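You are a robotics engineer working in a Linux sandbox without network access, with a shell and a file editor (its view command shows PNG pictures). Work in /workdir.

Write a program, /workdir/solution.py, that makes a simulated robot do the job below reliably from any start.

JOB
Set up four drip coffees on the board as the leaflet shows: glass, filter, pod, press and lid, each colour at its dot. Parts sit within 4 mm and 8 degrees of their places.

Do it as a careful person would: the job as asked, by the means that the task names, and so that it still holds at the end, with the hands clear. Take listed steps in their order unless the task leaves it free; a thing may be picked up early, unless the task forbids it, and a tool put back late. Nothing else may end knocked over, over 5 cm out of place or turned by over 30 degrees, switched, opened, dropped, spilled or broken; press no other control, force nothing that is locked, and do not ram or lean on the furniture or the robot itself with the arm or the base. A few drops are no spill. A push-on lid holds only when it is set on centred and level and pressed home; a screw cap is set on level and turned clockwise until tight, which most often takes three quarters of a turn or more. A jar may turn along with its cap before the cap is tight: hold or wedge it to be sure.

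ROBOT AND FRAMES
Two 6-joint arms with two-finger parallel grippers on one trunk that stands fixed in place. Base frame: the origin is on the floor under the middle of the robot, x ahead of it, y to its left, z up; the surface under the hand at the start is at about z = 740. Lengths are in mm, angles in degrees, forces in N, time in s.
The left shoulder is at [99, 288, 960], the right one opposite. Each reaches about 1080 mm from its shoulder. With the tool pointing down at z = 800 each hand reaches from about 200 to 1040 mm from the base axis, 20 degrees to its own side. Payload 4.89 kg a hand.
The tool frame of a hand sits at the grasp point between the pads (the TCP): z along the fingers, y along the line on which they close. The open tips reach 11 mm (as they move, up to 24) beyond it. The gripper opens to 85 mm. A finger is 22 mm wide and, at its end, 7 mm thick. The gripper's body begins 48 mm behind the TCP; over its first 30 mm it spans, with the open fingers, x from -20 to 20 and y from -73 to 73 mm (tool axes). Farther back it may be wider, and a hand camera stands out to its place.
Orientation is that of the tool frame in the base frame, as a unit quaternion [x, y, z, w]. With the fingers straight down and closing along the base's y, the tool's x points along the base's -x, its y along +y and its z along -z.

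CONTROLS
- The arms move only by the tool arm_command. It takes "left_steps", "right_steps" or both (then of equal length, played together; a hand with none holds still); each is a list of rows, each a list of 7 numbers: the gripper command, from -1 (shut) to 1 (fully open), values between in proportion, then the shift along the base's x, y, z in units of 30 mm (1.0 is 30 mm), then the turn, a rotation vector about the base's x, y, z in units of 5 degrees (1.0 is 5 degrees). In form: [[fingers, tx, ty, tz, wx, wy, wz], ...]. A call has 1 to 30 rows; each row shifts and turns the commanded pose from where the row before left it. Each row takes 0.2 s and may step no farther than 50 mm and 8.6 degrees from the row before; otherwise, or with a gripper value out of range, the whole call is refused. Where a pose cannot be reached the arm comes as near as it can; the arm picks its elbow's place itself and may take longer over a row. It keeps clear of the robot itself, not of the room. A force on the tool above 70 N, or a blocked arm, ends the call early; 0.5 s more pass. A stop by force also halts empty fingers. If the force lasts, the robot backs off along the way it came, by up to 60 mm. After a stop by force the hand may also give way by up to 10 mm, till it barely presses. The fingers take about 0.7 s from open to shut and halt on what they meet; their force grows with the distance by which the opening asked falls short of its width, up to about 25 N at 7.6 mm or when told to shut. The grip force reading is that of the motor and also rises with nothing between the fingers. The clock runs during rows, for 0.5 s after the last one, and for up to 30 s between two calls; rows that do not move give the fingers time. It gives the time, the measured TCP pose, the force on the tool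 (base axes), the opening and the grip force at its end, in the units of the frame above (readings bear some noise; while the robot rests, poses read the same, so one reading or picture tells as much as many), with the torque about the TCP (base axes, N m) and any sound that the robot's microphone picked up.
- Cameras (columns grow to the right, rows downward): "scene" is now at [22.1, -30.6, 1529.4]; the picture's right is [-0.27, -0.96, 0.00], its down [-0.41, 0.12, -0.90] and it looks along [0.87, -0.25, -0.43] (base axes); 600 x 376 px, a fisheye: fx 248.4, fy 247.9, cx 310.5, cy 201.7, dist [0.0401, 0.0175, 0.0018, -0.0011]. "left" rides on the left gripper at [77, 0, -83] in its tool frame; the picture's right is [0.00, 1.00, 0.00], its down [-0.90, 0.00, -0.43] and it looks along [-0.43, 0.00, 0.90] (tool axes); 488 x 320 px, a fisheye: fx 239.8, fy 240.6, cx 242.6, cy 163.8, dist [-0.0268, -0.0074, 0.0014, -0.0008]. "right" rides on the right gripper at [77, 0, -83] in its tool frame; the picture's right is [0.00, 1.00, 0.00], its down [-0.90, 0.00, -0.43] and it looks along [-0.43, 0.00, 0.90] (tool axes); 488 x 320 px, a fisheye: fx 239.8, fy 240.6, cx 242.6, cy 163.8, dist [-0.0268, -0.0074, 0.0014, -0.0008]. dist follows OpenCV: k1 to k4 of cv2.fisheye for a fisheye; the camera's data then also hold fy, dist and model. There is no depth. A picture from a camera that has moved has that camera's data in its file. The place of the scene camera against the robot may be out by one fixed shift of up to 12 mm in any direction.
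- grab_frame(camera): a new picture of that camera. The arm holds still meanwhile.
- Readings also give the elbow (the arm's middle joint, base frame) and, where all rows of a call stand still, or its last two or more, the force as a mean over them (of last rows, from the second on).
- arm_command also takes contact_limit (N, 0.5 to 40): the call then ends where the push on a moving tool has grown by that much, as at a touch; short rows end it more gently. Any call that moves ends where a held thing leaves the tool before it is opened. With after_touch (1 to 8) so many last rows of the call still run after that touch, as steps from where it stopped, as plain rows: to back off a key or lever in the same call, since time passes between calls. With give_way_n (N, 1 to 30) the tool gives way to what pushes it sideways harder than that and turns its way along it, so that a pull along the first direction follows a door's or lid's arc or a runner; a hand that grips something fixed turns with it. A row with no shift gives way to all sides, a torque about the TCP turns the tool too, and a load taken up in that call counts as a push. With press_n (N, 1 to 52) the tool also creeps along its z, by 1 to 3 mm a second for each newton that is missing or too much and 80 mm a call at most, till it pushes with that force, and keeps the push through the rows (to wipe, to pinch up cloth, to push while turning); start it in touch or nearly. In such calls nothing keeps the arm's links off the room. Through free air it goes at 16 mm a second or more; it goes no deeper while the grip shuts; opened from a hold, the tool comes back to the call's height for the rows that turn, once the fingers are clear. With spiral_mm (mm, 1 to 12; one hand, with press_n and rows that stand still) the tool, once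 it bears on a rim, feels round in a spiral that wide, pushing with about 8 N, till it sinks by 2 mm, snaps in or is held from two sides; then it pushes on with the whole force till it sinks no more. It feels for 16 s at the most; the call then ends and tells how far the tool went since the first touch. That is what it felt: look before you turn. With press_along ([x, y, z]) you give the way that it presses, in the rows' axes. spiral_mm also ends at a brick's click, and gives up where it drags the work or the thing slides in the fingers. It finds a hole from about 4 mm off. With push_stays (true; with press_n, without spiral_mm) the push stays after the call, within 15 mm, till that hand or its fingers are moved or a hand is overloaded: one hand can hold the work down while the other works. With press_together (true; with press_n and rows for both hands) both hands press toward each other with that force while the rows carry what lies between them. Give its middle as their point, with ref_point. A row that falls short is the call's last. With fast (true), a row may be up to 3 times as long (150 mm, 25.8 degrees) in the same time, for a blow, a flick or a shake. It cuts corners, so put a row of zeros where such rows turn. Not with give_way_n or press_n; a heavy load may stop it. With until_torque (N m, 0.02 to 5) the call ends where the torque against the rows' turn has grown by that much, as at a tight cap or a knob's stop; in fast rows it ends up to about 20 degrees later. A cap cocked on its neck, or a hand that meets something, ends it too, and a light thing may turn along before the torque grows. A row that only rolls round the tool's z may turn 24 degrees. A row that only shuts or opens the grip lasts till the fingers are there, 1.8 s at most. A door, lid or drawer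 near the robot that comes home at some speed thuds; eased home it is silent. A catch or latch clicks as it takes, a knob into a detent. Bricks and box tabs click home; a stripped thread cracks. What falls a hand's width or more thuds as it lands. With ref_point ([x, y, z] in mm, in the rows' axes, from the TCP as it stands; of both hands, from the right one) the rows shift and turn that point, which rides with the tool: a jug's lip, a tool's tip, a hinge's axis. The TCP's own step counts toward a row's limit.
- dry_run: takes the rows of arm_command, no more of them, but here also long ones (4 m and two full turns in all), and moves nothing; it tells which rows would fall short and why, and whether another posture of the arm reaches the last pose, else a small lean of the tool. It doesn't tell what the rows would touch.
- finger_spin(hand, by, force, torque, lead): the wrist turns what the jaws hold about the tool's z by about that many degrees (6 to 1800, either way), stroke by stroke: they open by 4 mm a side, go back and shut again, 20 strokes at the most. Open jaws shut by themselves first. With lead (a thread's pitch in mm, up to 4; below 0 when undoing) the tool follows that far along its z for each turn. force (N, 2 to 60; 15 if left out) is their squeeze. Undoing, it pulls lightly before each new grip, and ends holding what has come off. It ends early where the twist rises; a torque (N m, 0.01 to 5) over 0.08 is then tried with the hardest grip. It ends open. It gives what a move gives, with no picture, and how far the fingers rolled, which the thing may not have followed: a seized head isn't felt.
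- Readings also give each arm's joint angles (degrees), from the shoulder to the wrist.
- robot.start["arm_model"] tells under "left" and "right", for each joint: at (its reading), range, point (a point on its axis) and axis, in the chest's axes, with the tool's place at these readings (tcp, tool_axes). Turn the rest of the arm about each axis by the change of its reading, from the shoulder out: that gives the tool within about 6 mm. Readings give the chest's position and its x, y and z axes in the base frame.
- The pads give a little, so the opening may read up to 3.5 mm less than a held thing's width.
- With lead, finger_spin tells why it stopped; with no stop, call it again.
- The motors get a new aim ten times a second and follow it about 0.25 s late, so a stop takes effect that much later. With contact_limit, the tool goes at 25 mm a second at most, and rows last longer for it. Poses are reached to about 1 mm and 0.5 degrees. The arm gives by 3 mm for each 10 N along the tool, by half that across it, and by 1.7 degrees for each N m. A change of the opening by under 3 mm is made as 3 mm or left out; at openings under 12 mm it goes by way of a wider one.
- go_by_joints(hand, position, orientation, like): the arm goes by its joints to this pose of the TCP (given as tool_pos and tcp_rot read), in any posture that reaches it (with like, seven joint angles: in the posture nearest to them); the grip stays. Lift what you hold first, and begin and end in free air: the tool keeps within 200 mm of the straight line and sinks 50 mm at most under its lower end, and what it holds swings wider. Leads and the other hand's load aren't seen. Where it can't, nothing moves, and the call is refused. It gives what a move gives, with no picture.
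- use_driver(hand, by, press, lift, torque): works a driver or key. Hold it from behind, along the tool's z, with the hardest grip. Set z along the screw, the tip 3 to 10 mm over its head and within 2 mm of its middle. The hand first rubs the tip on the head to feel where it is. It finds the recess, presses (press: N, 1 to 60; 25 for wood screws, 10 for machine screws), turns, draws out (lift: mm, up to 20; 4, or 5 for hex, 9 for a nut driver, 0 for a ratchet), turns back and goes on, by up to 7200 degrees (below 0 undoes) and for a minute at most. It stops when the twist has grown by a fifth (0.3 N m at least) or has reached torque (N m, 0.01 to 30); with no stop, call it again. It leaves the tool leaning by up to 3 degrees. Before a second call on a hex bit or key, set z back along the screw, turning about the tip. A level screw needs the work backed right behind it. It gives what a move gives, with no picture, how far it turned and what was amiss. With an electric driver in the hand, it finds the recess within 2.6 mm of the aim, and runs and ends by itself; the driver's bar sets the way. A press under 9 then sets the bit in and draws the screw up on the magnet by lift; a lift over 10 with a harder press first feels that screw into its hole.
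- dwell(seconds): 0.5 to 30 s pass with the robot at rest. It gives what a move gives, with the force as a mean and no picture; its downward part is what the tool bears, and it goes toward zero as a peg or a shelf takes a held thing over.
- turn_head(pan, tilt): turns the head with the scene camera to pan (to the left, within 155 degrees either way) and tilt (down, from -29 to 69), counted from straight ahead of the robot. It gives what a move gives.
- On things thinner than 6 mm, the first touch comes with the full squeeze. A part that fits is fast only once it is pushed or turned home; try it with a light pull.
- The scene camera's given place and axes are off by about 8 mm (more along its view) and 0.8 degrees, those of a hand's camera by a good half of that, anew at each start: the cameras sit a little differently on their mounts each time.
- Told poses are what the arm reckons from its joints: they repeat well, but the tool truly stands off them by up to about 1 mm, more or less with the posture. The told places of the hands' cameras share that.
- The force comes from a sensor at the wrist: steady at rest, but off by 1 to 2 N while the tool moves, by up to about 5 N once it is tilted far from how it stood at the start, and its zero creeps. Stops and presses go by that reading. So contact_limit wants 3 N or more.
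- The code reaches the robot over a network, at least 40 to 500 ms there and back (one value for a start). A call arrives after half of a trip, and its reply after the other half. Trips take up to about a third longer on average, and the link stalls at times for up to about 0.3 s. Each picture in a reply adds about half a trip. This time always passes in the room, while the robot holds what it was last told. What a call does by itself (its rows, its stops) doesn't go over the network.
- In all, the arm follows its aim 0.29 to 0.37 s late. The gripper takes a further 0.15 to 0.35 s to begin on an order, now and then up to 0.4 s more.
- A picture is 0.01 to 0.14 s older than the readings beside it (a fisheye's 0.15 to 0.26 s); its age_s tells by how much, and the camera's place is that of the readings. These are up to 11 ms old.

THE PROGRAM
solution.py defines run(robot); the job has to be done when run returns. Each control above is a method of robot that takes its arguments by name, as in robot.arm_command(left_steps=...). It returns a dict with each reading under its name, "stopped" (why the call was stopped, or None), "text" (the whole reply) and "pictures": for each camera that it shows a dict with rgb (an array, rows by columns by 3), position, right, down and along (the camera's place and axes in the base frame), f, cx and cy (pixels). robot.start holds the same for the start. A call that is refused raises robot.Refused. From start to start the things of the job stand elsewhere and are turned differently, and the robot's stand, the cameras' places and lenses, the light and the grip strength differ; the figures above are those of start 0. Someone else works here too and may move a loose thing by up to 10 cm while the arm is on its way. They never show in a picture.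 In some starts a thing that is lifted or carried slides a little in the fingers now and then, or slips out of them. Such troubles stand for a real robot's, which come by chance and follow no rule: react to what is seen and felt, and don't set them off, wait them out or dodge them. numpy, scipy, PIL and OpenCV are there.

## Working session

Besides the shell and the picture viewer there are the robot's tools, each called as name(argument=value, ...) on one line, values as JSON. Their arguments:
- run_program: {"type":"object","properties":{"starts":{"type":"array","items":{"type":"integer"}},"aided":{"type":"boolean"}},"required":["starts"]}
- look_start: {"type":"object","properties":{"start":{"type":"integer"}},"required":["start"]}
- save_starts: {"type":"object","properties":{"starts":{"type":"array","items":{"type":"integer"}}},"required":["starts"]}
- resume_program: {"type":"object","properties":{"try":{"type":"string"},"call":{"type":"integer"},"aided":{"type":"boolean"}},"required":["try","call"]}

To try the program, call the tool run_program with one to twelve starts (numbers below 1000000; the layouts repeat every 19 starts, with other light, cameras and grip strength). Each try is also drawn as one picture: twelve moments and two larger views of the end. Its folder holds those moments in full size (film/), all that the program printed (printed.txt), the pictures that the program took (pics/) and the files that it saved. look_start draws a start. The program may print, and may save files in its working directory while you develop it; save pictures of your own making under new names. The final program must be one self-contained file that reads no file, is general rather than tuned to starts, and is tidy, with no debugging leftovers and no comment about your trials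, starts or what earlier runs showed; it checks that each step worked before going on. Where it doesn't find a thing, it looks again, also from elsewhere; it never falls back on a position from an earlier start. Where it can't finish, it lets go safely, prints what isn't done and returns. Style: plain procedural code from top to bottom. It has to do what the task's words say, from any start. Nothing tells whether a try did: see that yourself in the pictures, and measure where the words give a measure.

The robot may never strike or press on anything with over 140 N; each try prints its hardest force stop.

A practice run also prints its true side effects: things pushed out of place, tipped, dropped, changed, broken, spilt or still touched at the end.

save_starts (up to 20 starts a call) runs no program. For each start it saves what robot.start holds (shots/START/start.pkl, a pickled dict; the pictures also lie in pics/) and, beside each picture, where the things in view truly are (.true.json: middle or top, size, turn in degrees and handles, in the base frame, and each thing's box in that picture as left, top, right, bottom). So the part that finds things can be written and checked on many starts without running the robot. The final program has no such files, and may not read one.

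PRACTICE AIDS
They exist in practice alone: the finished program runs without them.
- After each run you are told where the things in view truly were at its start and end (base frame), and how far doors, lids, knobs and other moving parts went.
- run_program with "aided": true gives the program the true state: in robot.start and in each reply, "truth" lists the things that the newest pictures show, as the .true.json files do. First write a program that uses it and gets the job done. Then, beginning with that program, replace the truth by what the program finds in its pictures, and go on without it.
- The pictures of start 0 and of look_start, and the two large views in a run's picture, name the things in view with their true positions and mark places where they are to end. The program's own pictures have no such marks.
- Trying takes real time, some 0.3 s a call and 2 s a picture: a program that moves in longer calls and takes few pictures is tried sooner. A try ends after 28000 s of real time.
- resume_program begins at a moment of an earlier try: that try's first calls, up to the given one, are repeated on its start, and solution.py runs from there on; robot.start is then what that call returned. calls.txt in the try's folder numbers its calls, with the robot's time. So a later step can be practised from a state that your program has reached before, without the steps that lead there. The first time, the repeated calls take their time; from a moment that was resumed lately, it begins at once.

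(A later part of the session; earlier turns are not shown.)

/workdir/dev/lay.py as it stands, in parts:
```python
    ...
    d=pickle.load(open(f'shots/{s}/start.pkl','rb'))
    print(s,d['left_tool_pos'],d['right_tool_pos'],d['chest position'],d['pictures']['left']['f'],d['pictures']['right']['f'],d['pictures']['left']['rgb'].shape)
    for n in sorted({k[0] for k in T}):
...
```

View /workdir/view/a.png

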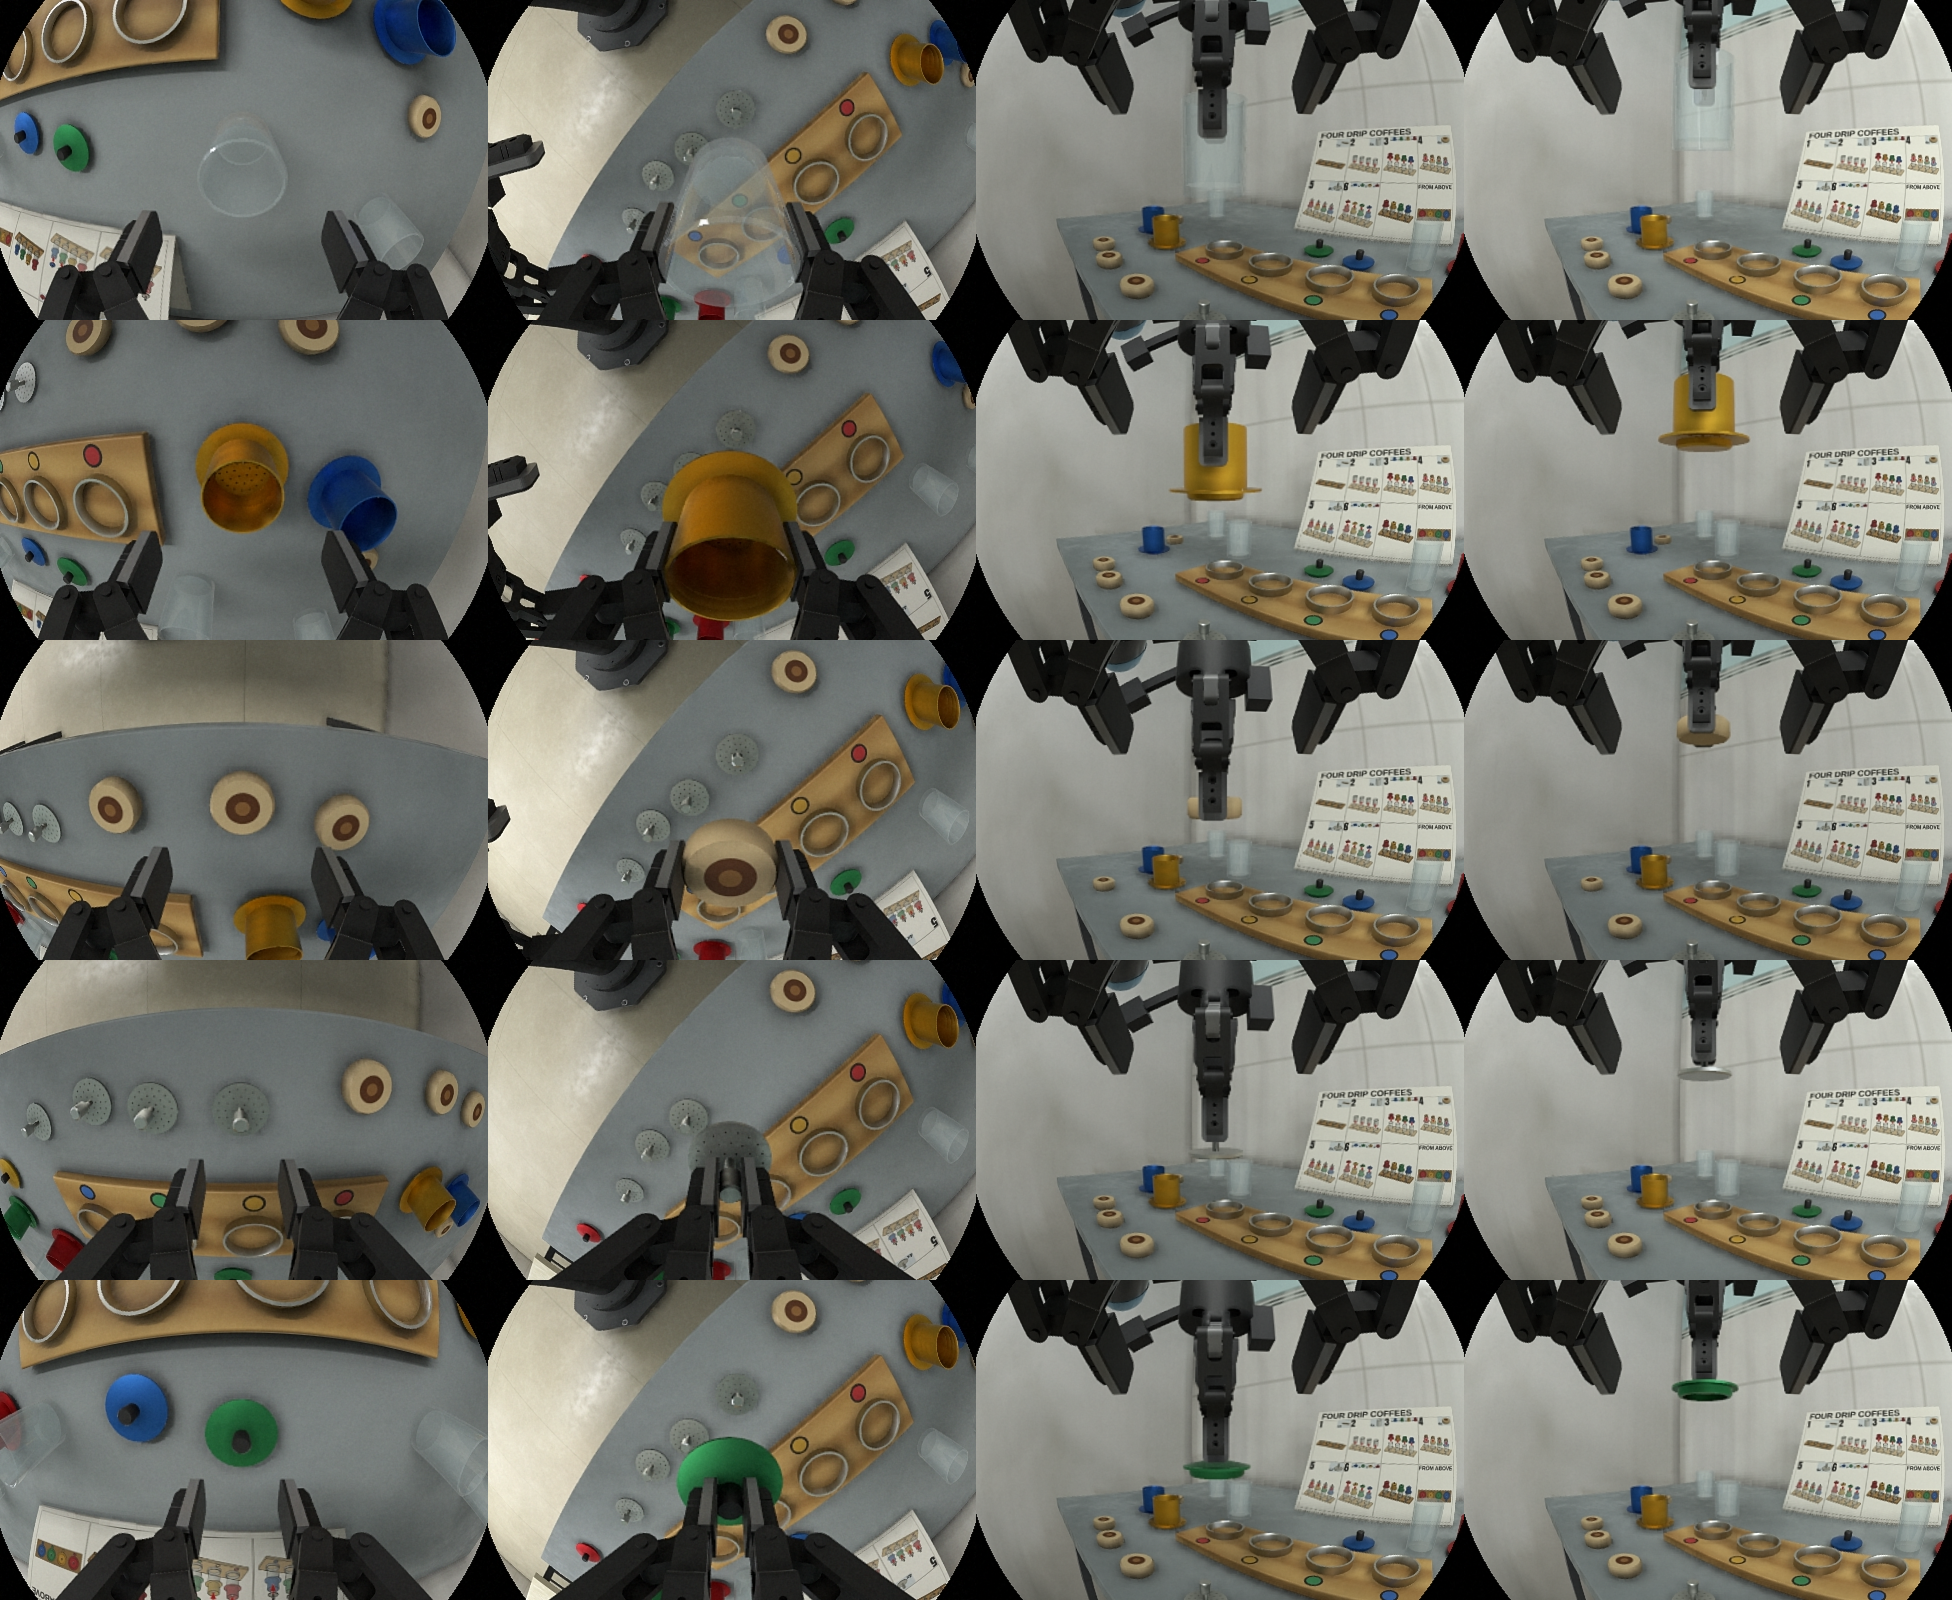

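```bash
cd /workdir; cat > dev/cam.py <<'E'
import numpy as np,cv2,pickle
from scipy.spatial.transform import Rotation as Rot
def load(f):
    d=pickle.load(open(f,'rb')); p=dict(list(d['pictures'].values())[0]); p['state']=d.get('state'); return p
def axes(p):
    A=np.array([p['right'],p['down'],p['along']]); u,_,v=np.linalg.svd(A); return u@v
def proj(p,X,c=np.zeros(6)):
    q=((np.asarray(X)-p['position'])@axes(p).T-c[:3])@Rot.from_rotvec(c[3:6]).as_matrix()
    r=np.hypot(q[...,0],q[...,1])+1e-9; t=np.arctan2(r,q[...,2]); k=p['dist']; t2=t*t
    s=t*(1+t2*(k[0]+t2*(k[1]+t2*(k[2]+t2*k[3]))))/r
    if len(c)>6: s=s*(1+c[6]+(c[7]*t2 if len(c)>7 else 0))
    return np.stack([p['cx']+p['f']*s*q[...,0],p['cy']+p['fy']*s*q[...,1]],-1)
def rect(p,o,u,v,ur,vr,res,c=np.zeros(6)):
    a=np.arange(ur[0],ur[1],res);b=np.arange(vr[0],vr[1],res)
    X=np.array(o)+a[None,:,None]*np.array(u)+b[:,None,None]*np.array(v)
    m=proj(p,X,c).astype(np.float32)
    return cv2.remap(p['rgb'],m[...,0],m[...,1],cv2.INTER_CUBIC)
E
python3 - <<'E'
import sys; sys.path.insert(0,'dev')
from cam import *
out=[]
for n in ['glass','filter','pod','press','lid']:
    p=load(f'runs/005_start0/{n}_side.pkl'); t=np.array(p['state']['left_tool_pos'])
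    d=t-p['position']; d[2]=0; d/=np.linalg.norm(d); u=np.array([d[1],-d[0],0])
    im=rect(p,t,u,[0,0,-1],(-50,50),(-25,80),1/6)[...,::-1].copy()
    im=(255*(im/255.)**0.8).astype(np.uint8)
    for k in range(-50,51,10):
        cv2.line(im,((k+50)*6,0),((k+50)*6,12),(0,0,255));cv2.line(im,((k+50)*6,618),((k+50)*6,630),(0,0,255))
    for k in range(-20,80,10):
        cv2.line(im,(0,(k+25)*6),(12,(k+25)*6),(0,0,255)); cv2.putText(im,str(k),(14,(k+25)*6+4),0,0.4,(0,0,255))
    out.append(im); print(n,t,p['position'])
out.append(out[0]*0)
cv2.imwrite('view/a.png',np.vstack([np.hstack(out[:3]),np.hstack(out[3:])]))
E
```

```text
glass [609.   70.4 960.5] [459.2 -80.1 927. ]
filter [609.4  70.  955.5] [459.2 -80.1 927. ]
pod [609.7  70.8 930.1] [459.2 -80.1 927. ]
press [610.   70.7 930. ] [459.4 -80.3 926.7]
lid [609.8  69.5 930.4] [458.8 -79.9 926.4]
```

View /workdir/view/a.png

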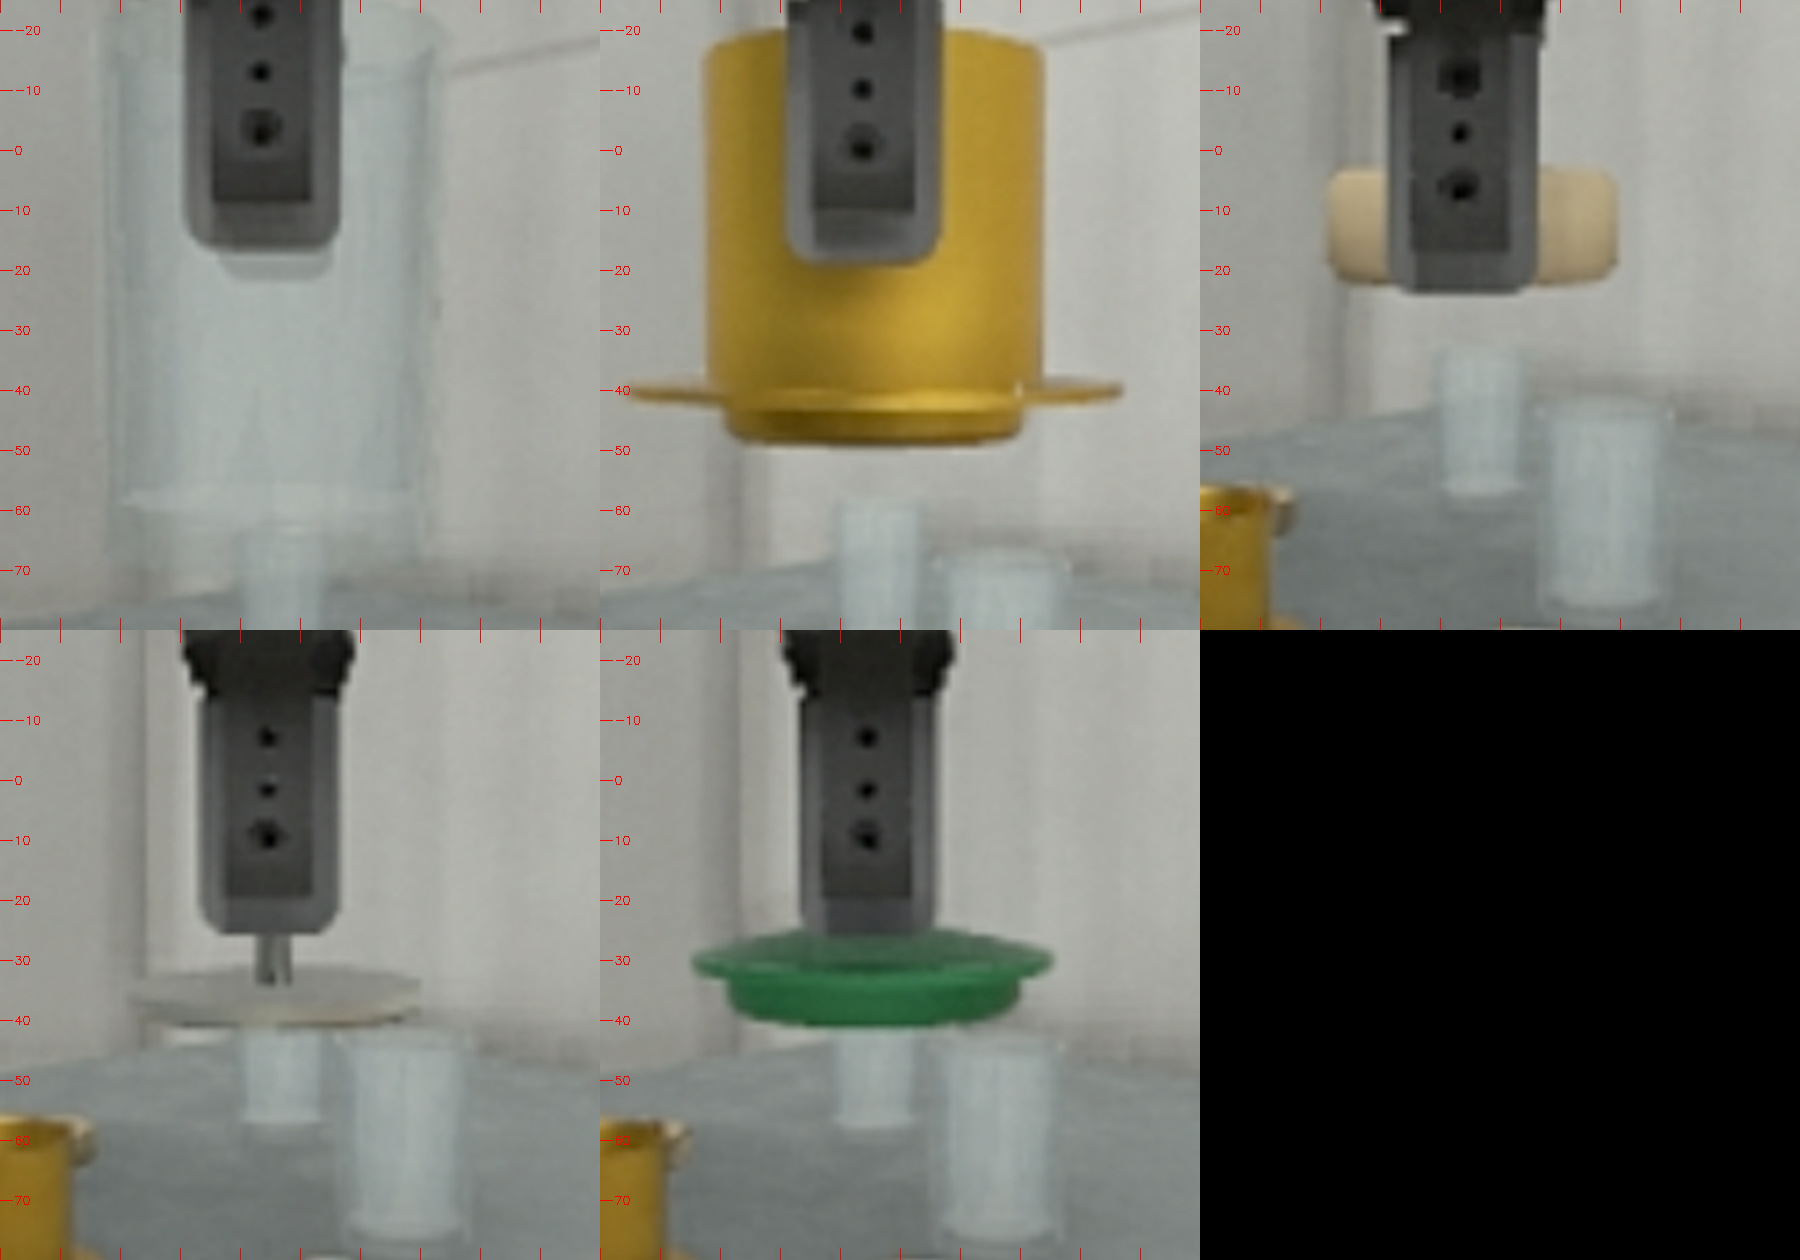

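```bash
cd /workdir; python3 - <<'E'
import sys; sys.path.insert(0,'dev')
from cam import *
out=[]
for n in ['right_0','right_2','left_0','left_3']:
    p=load(f'runs/005_start0/cal_{n}.pkl')
    im=rect(p,[745,45,752],[0,1,0],[1,0,0],(-230,230),(-75,75),1/3.)[...,::-1].copy()
    for k in range(-220,230,20):
        cv2.line(im,((k+230)*3,0),((k+230)*3,12),(0,0,255)); cv2.putText(im,str(k+45),((k+230)*3-10,24),0,0.4,(0,0,255))
    for k in range(-60,80,20):
        cv2.line(im,(0,(k+75)*3),(12,(k+75)*3),(0,0,255)); cv2.putText(im,str(k+745),(14,(k+75)*3+4),0,0.4,(0,0,255))
    out.append(im); print(n,p['position'])
cv2.imwrite('view/a.png',np.vstack(out))
E
```

```text
right_0 [ 650.5   45.3 1037.1]
right_2 [673.8 -50.  983. ]
left_0 [ 648.6   45.5 1038.9]
left_3 [784.7 142.1 984.4]
```

View /workdir/view/a.png

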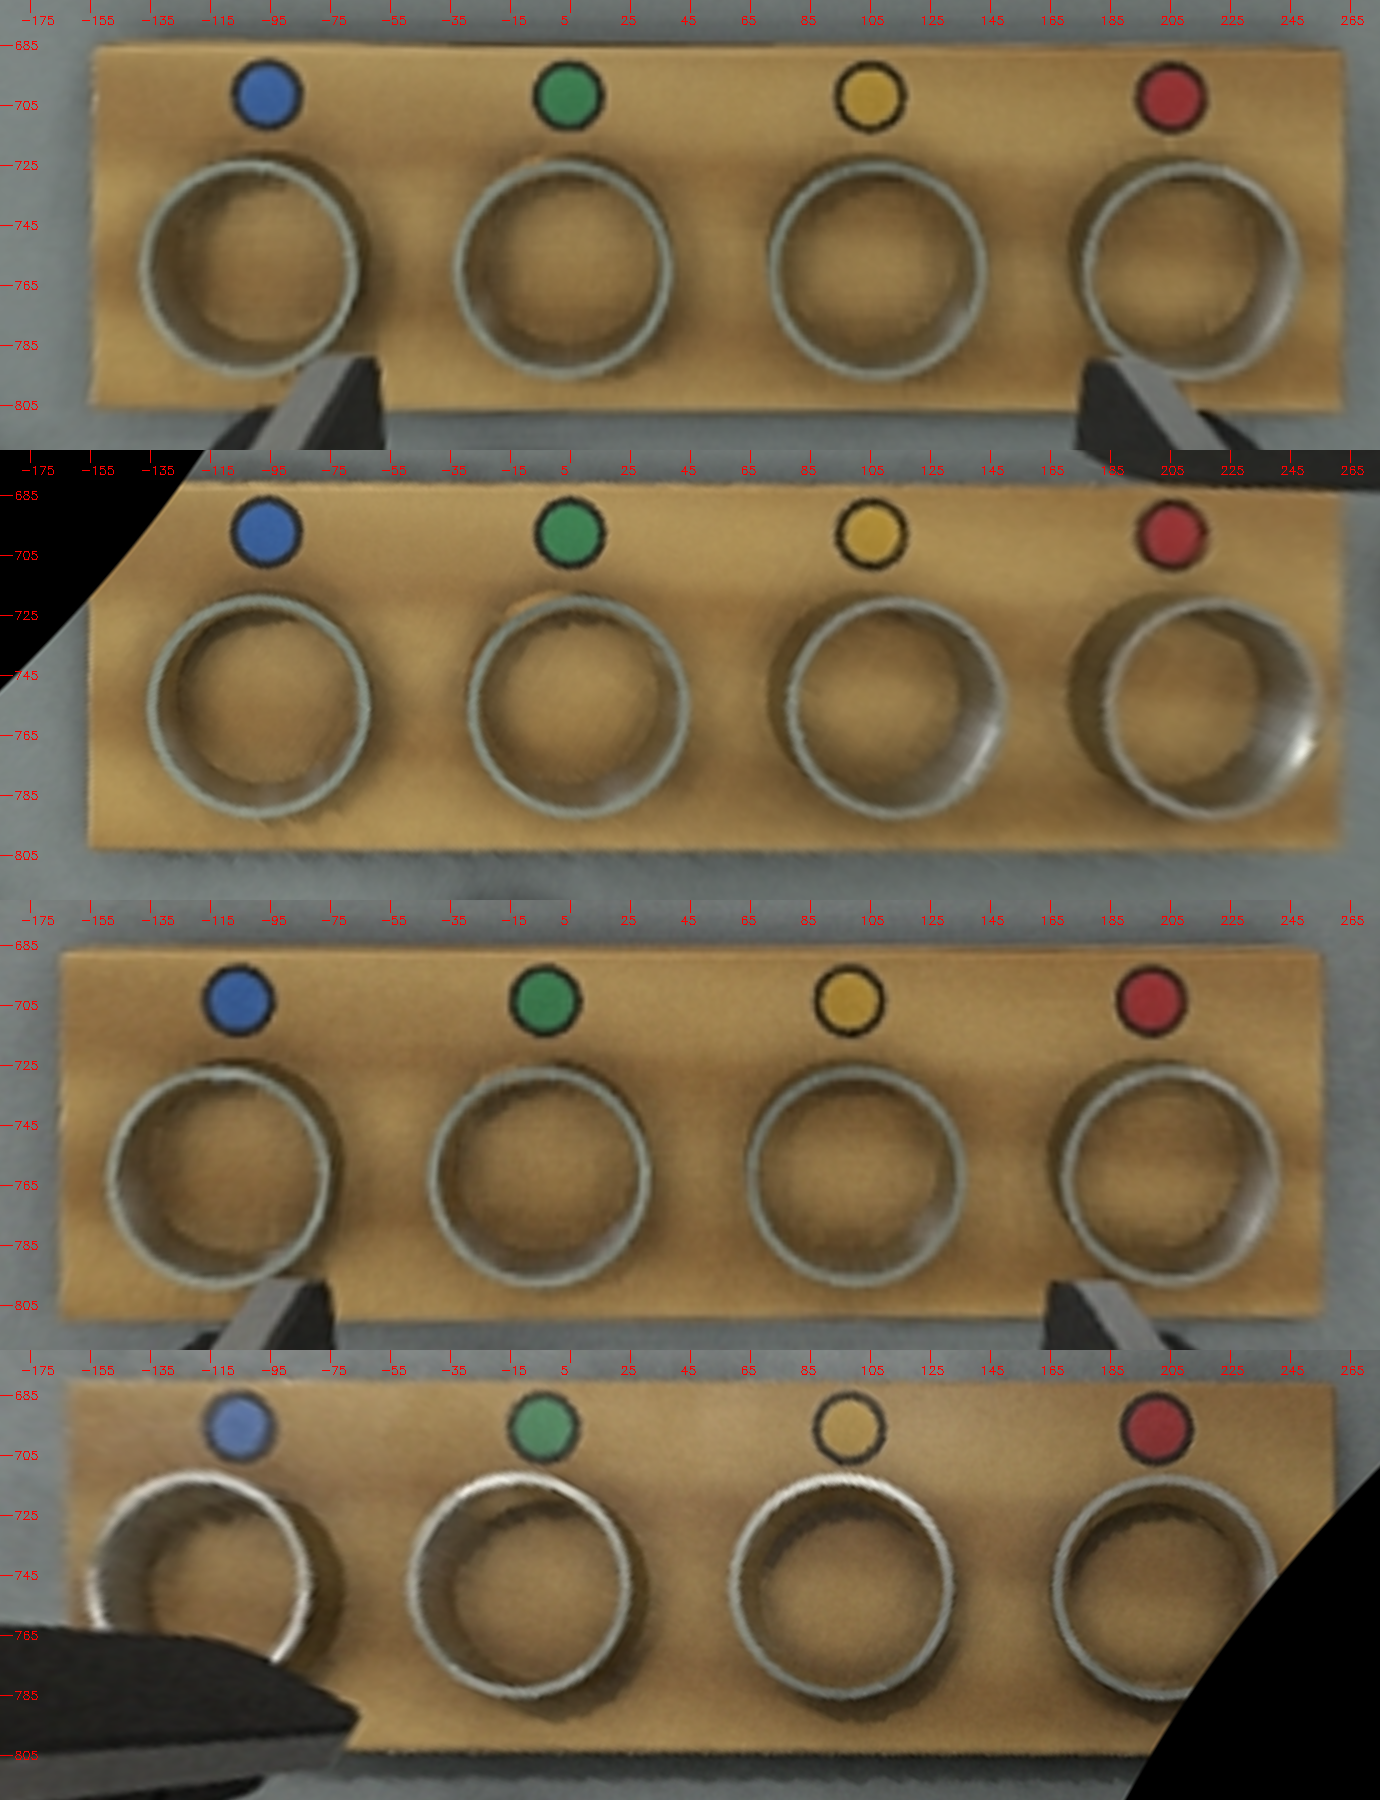

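```bash
cd /workdir; cat > dev/cal0.py <<'E'
import sys; sys.path.insert(0,'dev')
from cam import *
from scipy.optimize import least_squares
from scipy.ndimage import gaussian_filter1d
def samp(img,uv):
    sh=uv.shape[:-1]; m=uv.reshape(-1,uv.shape[-2],2).astype(np.float32)
    return cv2.remap(img,m[...,0],m[...,1],cv2.INTER_CUBIC).reshape(sh+img.shape[2:])
def circ(c,r,n=48):
    a=np.arange(n)*2*np.pi/n
    return np.array(c)+r*np.stack([np.cos(a),np.sin(a),0*a],1)
def ridge(img,uv,reach,sig):
    t=np.roll(uv,-1,0)-np.roll(uv,1,0); n=np.stack([t[:,1],-t[:,0]],1); n/=np.linalg.norm(n,axis=1)[:,None]
    s=np.arange(-reach-4,reach+4.01,0.25)
    P=samp(img,uv[:,None]+s[None,:,None]*n[:,None])
    g=gaussian_filter1d(P,sig*4,axis=1)-gaussian_filter1d(P,sig*8,axis=1)
    g[:,abs(s)>reach]=0; k=g.argmax(1)
    return uv+s[k][:,None]*n,n,g.max(1)
def model(x):
    bx,by,yaw,z,sp,off,h,rd,rr=x
    u=np.array([-np.sin(yaw),np.cos(yaw),0]);v=np.array([np.cos(yaw),np.sin(yaw),0])
    L=[]
    for i in range(4):
        c=np.array([bx,by,z])+u*sp*(i-1.5)
        L.append(circ(c-off*v,rd)); L.append(circ(c+[0,0,h],rr))
    return np.array(L)
for hand in('right','left'):
  for nc in (6,8):
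    P=[load(f'runs/005_start0/cal_{hand}_{k}.pkl') for k in range(7)]
    x=np.array([754,52,0,752,100,52,14,11,33]+[0]*nc,float)
    for reach in(7,5,3,2,1.5,1.5):
        M=model(x[:9]);obs=[]
        for p in P:
            im=p['rgb'].astype(np.float32); dark=-np.log(im.max(2)+10); grey=np.log(im[...,2]+10)-0.5*np.log(im[...,0]+10)
            uv=proj(p,M,x[9:]); o=[]
            for j in range(8):
                q,n,g=ridge(grey if j%2 else dark,uv[j],reach,0.8)
                ok=(samp(cv2.blur(im.max(2),(9,9)),q[None])[0]>60)&(g>0.015)
                o.append((q,n,ok*(1 if j%2 or reach<6 else 0.3)))
            obs.append([np.array(a) for a in zip(*o)])
        def res(x):
            M=model(x[:9])
            return np.concatenate([(((proj(p,M,x[9:])-q)*n).sum(-1)*w).ravel() for p,(q,n,w) in zip(P,obs)])
        r=least_squares(res,x,loss='cauchy',f_scale=reach/4,x_scale='jac'); x=r.x
    f=r.fun.reshape(7,-1)
    print(hand,np.round(x[:9],2),'cam',np.round(x[9:12],2),np.round(np.degrees(x[12:15]),2),np.round(x[15:],4),'mad',[round(np.median(abs(a[a!=0])),2) for a in f])
E
python3 dev/cal0.py
```

```text
right [7.5370e+02 4.9970e+01 1.0000e-02 7.5879e+02 9.8220e+01 5.2210e+01
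 1.1590e+01 1.0430e+01 3.2480e+01] cam [-6.24 -1.69 -0.38] [-0.48  0.3  -0.47] [] mad [np.float64(0.0), np.float64(0.01), np.float64(0.25), np.float64(0.0), np.float64(0.0), np.float64(0.24), np.float64(0.0)]
right [7.5357e+02 4.9940e+01 1.0000e-02 7.5869e+02 9.7640e+01 5.1900e+01
 1.1550e+01 1.0370e+01 3.2300e+01] cam [-6.24 -1.77  0.12] [-0.5   0.3  -0.51] [ 0.0049 -0.003 ] mad [np.float64(0.0), np.float64(0.0), np.float64(0.01), np.float64(0.0), np.float64(0.0), np.float64(0.24), np.float64(0.0)]
left [753.5   49.74   0.   759.67  97.94  52.05  11.54  10.4   32.4 ] cam [-1.07 -1.46  1.92] [-0.15  0.73 -0.05] [] mad [np.float64(0.25), np.float64(0.01), np.float64(0.01), np.float64(0.01), np.float64(0.01), np.float64(0.24), np.float64(0.0)]
left [753.46  49.72   0.   759.63  97.69  51.91  11.49  10.38  32.32] cam [-1.05 -1.5   2.2 ] [-0.16  0.73 -0.05] [ 0.002  -0.0017] mad [np.float64(0.24), np.float64(0.01), np.float64(0.01), np.float64(0.0), np.float64(0.0), np.float64(0.25), np.float64(0.0)]
```

```bash
cd /workdir; python3 - <<'E'
s=open('dev/cal0.py').read()
s=s.replace("""    g[:,abs(s)>reach]=0; k=g.argmax(1)
    return uv+s[k][:,None]*n,n,g.max(1)""","""    k=np.where(abs(s)>reach,-1,g).argmax(1); i=np.arange(len(k))
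    a,b,c=g[i,k-1],g[i,k],g[i,k+1]; d=np.clip(0.5*(a-c)/np.minimum(a-2*b+c,-1e-9),-1,1)
    return uv+(s[k]+d*0.25)[:,None]*n,n,b""")
s=s.replace("(7,5,3,2,1.5,1.5)","(7,5,3,2,2,2,2,2)")
s=s.replace("np.round(x[:9],2)","np.round(x[:9],2).tolist()").replace("round(np.median(abs(a[a!=0])),2)","round(float(np.median(abs(a[a!=0]))),2)")
s+="""    if nc==6:
        for a,(q,n,w) in zip(f,obs):
            a=a.reshape(8,-1); print('   ',[np.round(np.linalg.lstsq(np.c_[n[j],n[j,:,0]*0+1]*w[j][:,None],a[j],rcond=None)[0],1).tolist() for j in (0,1,4,5,6,7)])
"""
open('dev/cal0.py','w').write(s)
E
python3 dev/cal0.py
```

```text
right [753.7, 49.97, 0.01, 758.77, 98.2, 52.22, 11.56, 10.42, 32.48] cam [-6.25 -1.72 -0.3 ] [-0.48  0.3  -0.47] [] mad [0.09, 0.11, 0.13, 0.12, 0.09, 0.14, 0.11]
    [[0.0, 0.1, 0.0], [0.1, 0.2, -0.0], [0.1, 0.1, 0.1], [0.1, 0.1, 0.1], [-0.0, 0.1, 0.0], [0.1, 0.1, -0.1]]
    [[-0.1, -0.0, -0.0], [0.1, 0.2, -0.2], [-0.1, 0.1, 0.1], [-0.1, 0.2, -0.1], [-0.1, 0.2, -0.0], [-0.0, 0.3, -0.1]]
    [[-0.2, -0.1, 0.1], [-0.3, -0.2, 0.1], [-0.1, -0.0, 0.1], [-0.1, 0.1, -0.1], [-0.1, -0.1, -0.0], [-0.1, 0.1, -0.2]]
    [[0.0, 0.1, 0.1], [0.1, 0.1, 0.2], [0.1, 0.1, 0.1], [0.1, 0.2, -0.1], [0.1, 0.1, -0.1], [-0.4, 0.1, -0.5]]
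    [[0.1, 0.0, -0.0], [0.0, -0.0, -0.0], [0.1, -0.0, 0.0], [0.1, 0.0, -0.1], [0.1, -0.1, -0.1], [0.1, -0.0, -0.0]]
    [[-0.7, -0.3, -0.5], [0.1, -0.2, 0.0], [0.1, -0.2, -0.0], [-0.0, -0.1, 0.1], [0.1, -0.2, 0.1], [-0.1, -0.1, 0.0]]
    [[-0.1, -0.1, -0.1], [0.0, 0.1, -0.1], [-0.0, -0.1, 0.0], [-0.0, -0.0, -0.0], [-0.1, -0.1, -0.1], [-0.2, 0.1, -0.2]]
right [753.59, 49.94, 0.01, 758.68, 97.66, 51.93, 11.51, 10.37, 32.3] cam [-6.24 -1.79  0.12] [-0.5   0.3  -0.48] [ 0.0046 -0.0028] mad [0.09, 0.1, 0.12, 0.12, 0.09, 0.14, 0.11]
left [753.52, 49.73, 0.0, 759.67, 97.96, 52.07, 11.53, 10.41, 32.41] cam [-1.08 -1.48  1.86] [-0.15  0.73 -0.03] [] mad [0.13, 0.11, 0.12, 0.09, 0.11, 0.14, 0.1]
    [[-0.1, -0.1, -0.0], [-0.1, -0.1, 0.0], [-0.2, -0.1, 0.1], [-0.2, -0.1, -0.0], [-0.2, -0.0, 0.0], [-0.1, 0.0, -0.1]]
    [[-0.0, -0.1, -0.0], [0.2, 0.2, -0.2], [-0.1, -0.0, 0.1], [0.0, 0.1, -0.1], [-0.2, 0.0, -0.0], [-0.1, 0.0, -0.1]]
    [[0.4, -0.1, 0.1], [0.2, -0.1, -0.0], [0.1, -0.1, 0.1], [-0.1, -0.0, 0.1], [0.1, -0.0, 0.2], [-0.1, 0.0, 0.0]]
    [[-0.1, 0.1, -0.0], [-0.0, -0.1, 0.0], [-0.0, 0.1, 0.1], [-0.1, 0.2, 0.0], [-0.1, -0.2, 0.1], [-0.1, -0.2, 0.0]]
    [[0.1, -0.0, -0.1], [0.2, -0.1, 0.0], [0.1, 0.0, -0.0], [0.1, 0.1, -0.0], [0.1, -0.1, -0.0], [-0.0, -0.0, -0.1]]
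    [[0.0, -0.0, 0.0], [-0.2, -0.0, 0.0], [0.2, 0.1, 0.1], [0.2, 0.3, -0.1], [-0.2, 0.2, 0.1], [0.2, 0.3, -0.2]]
    [[-0.1, -0.1, -0.1], [-0.0, -0.0, -0.1], [0.0, 0.1, -0.0], [0.1, 0.1, -0.0], [-0.0, 0.1, -0.1], [0.0, 0.1, -0.1]]
left [753.48, 49.72, 0.0, 759.63, 97.78, 51.96, 11.51, 10.39, 32.35] cam [-1.07 -1.52  2.12] [-0.16  0.73 -0.02] [ 0.0014 -0.0018] mad [0.13, 0.11, 0.12, 0.1, 0.11, 0.14, 0.1]
```

```bash
cd /workdir; cat > dev/ov0.py <<'E'
import sys; sys.path.insert(0,'dev')
from cam import *
c=np.array([-1.08,-1.48,1.86,*np.radians([-0.15,0.73,-0.03])])
def circ(c,r,n=40):
    a=np.arange(n)*2*np.pi/n
    return np.array(c)+r*np.stack([np.cos(a),np.sin(a),0*a],1)
M={'glass':((882,275),[(29.5,85),(27,0),(24.5,10)]),'filter':((721,338),[(28,62),(41,7),(28,8)]),'pod':((578,306),[(24.5,3),(21.5,18),(14,18),(6,18)]),'press':((607,85),[(24.5,3),(24.5,0),(6,33),(6,20)]),'lid':((887,72),[(30,6),(30,9),(7.5,29),(7.5,14)])}
rows=[]
for k,(xy,cs) in M.items():
    row=[]
    for t in('above','at'):
        p=load(f'runs/005_start0/{k}_{t}.pkl')
        allp=np.concatenate([proj(p,circ([*xy,740+z],r),c) for r,z in cs]); lo,hi=allp.min(0),allp.max(0); ce=(lo+hi)/2; s=400/((hi-lo).max()*1.2)
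        A=np.array([[s,0,200-s*ce[0]],[0,s,200-s*ce[1]]])
        im=cv2.warpAffine(p['rgb'][...,::-1],A,(400,400),flags=cv2.INTER_CUBIC)
        if k in('glass','press'): im=np.clip((im-np.median(im))*3.+110,0,255).astype(np.uint8)
        i2=im.copy()
        for q in allp: cv2.circle(i2,tuple(np.round((A[:,:2]@q+A[:,2])*4).astype(int)),4,(255,0,255),-1,cv2.LINE_AA,2)
        row+=[im,i2]
    rows.append(np.hstack(row))
cv2.imwrite('view/a.png',np.vstack(rows))
E
python3 dev/ov0.py
```

```text
(no output)
```

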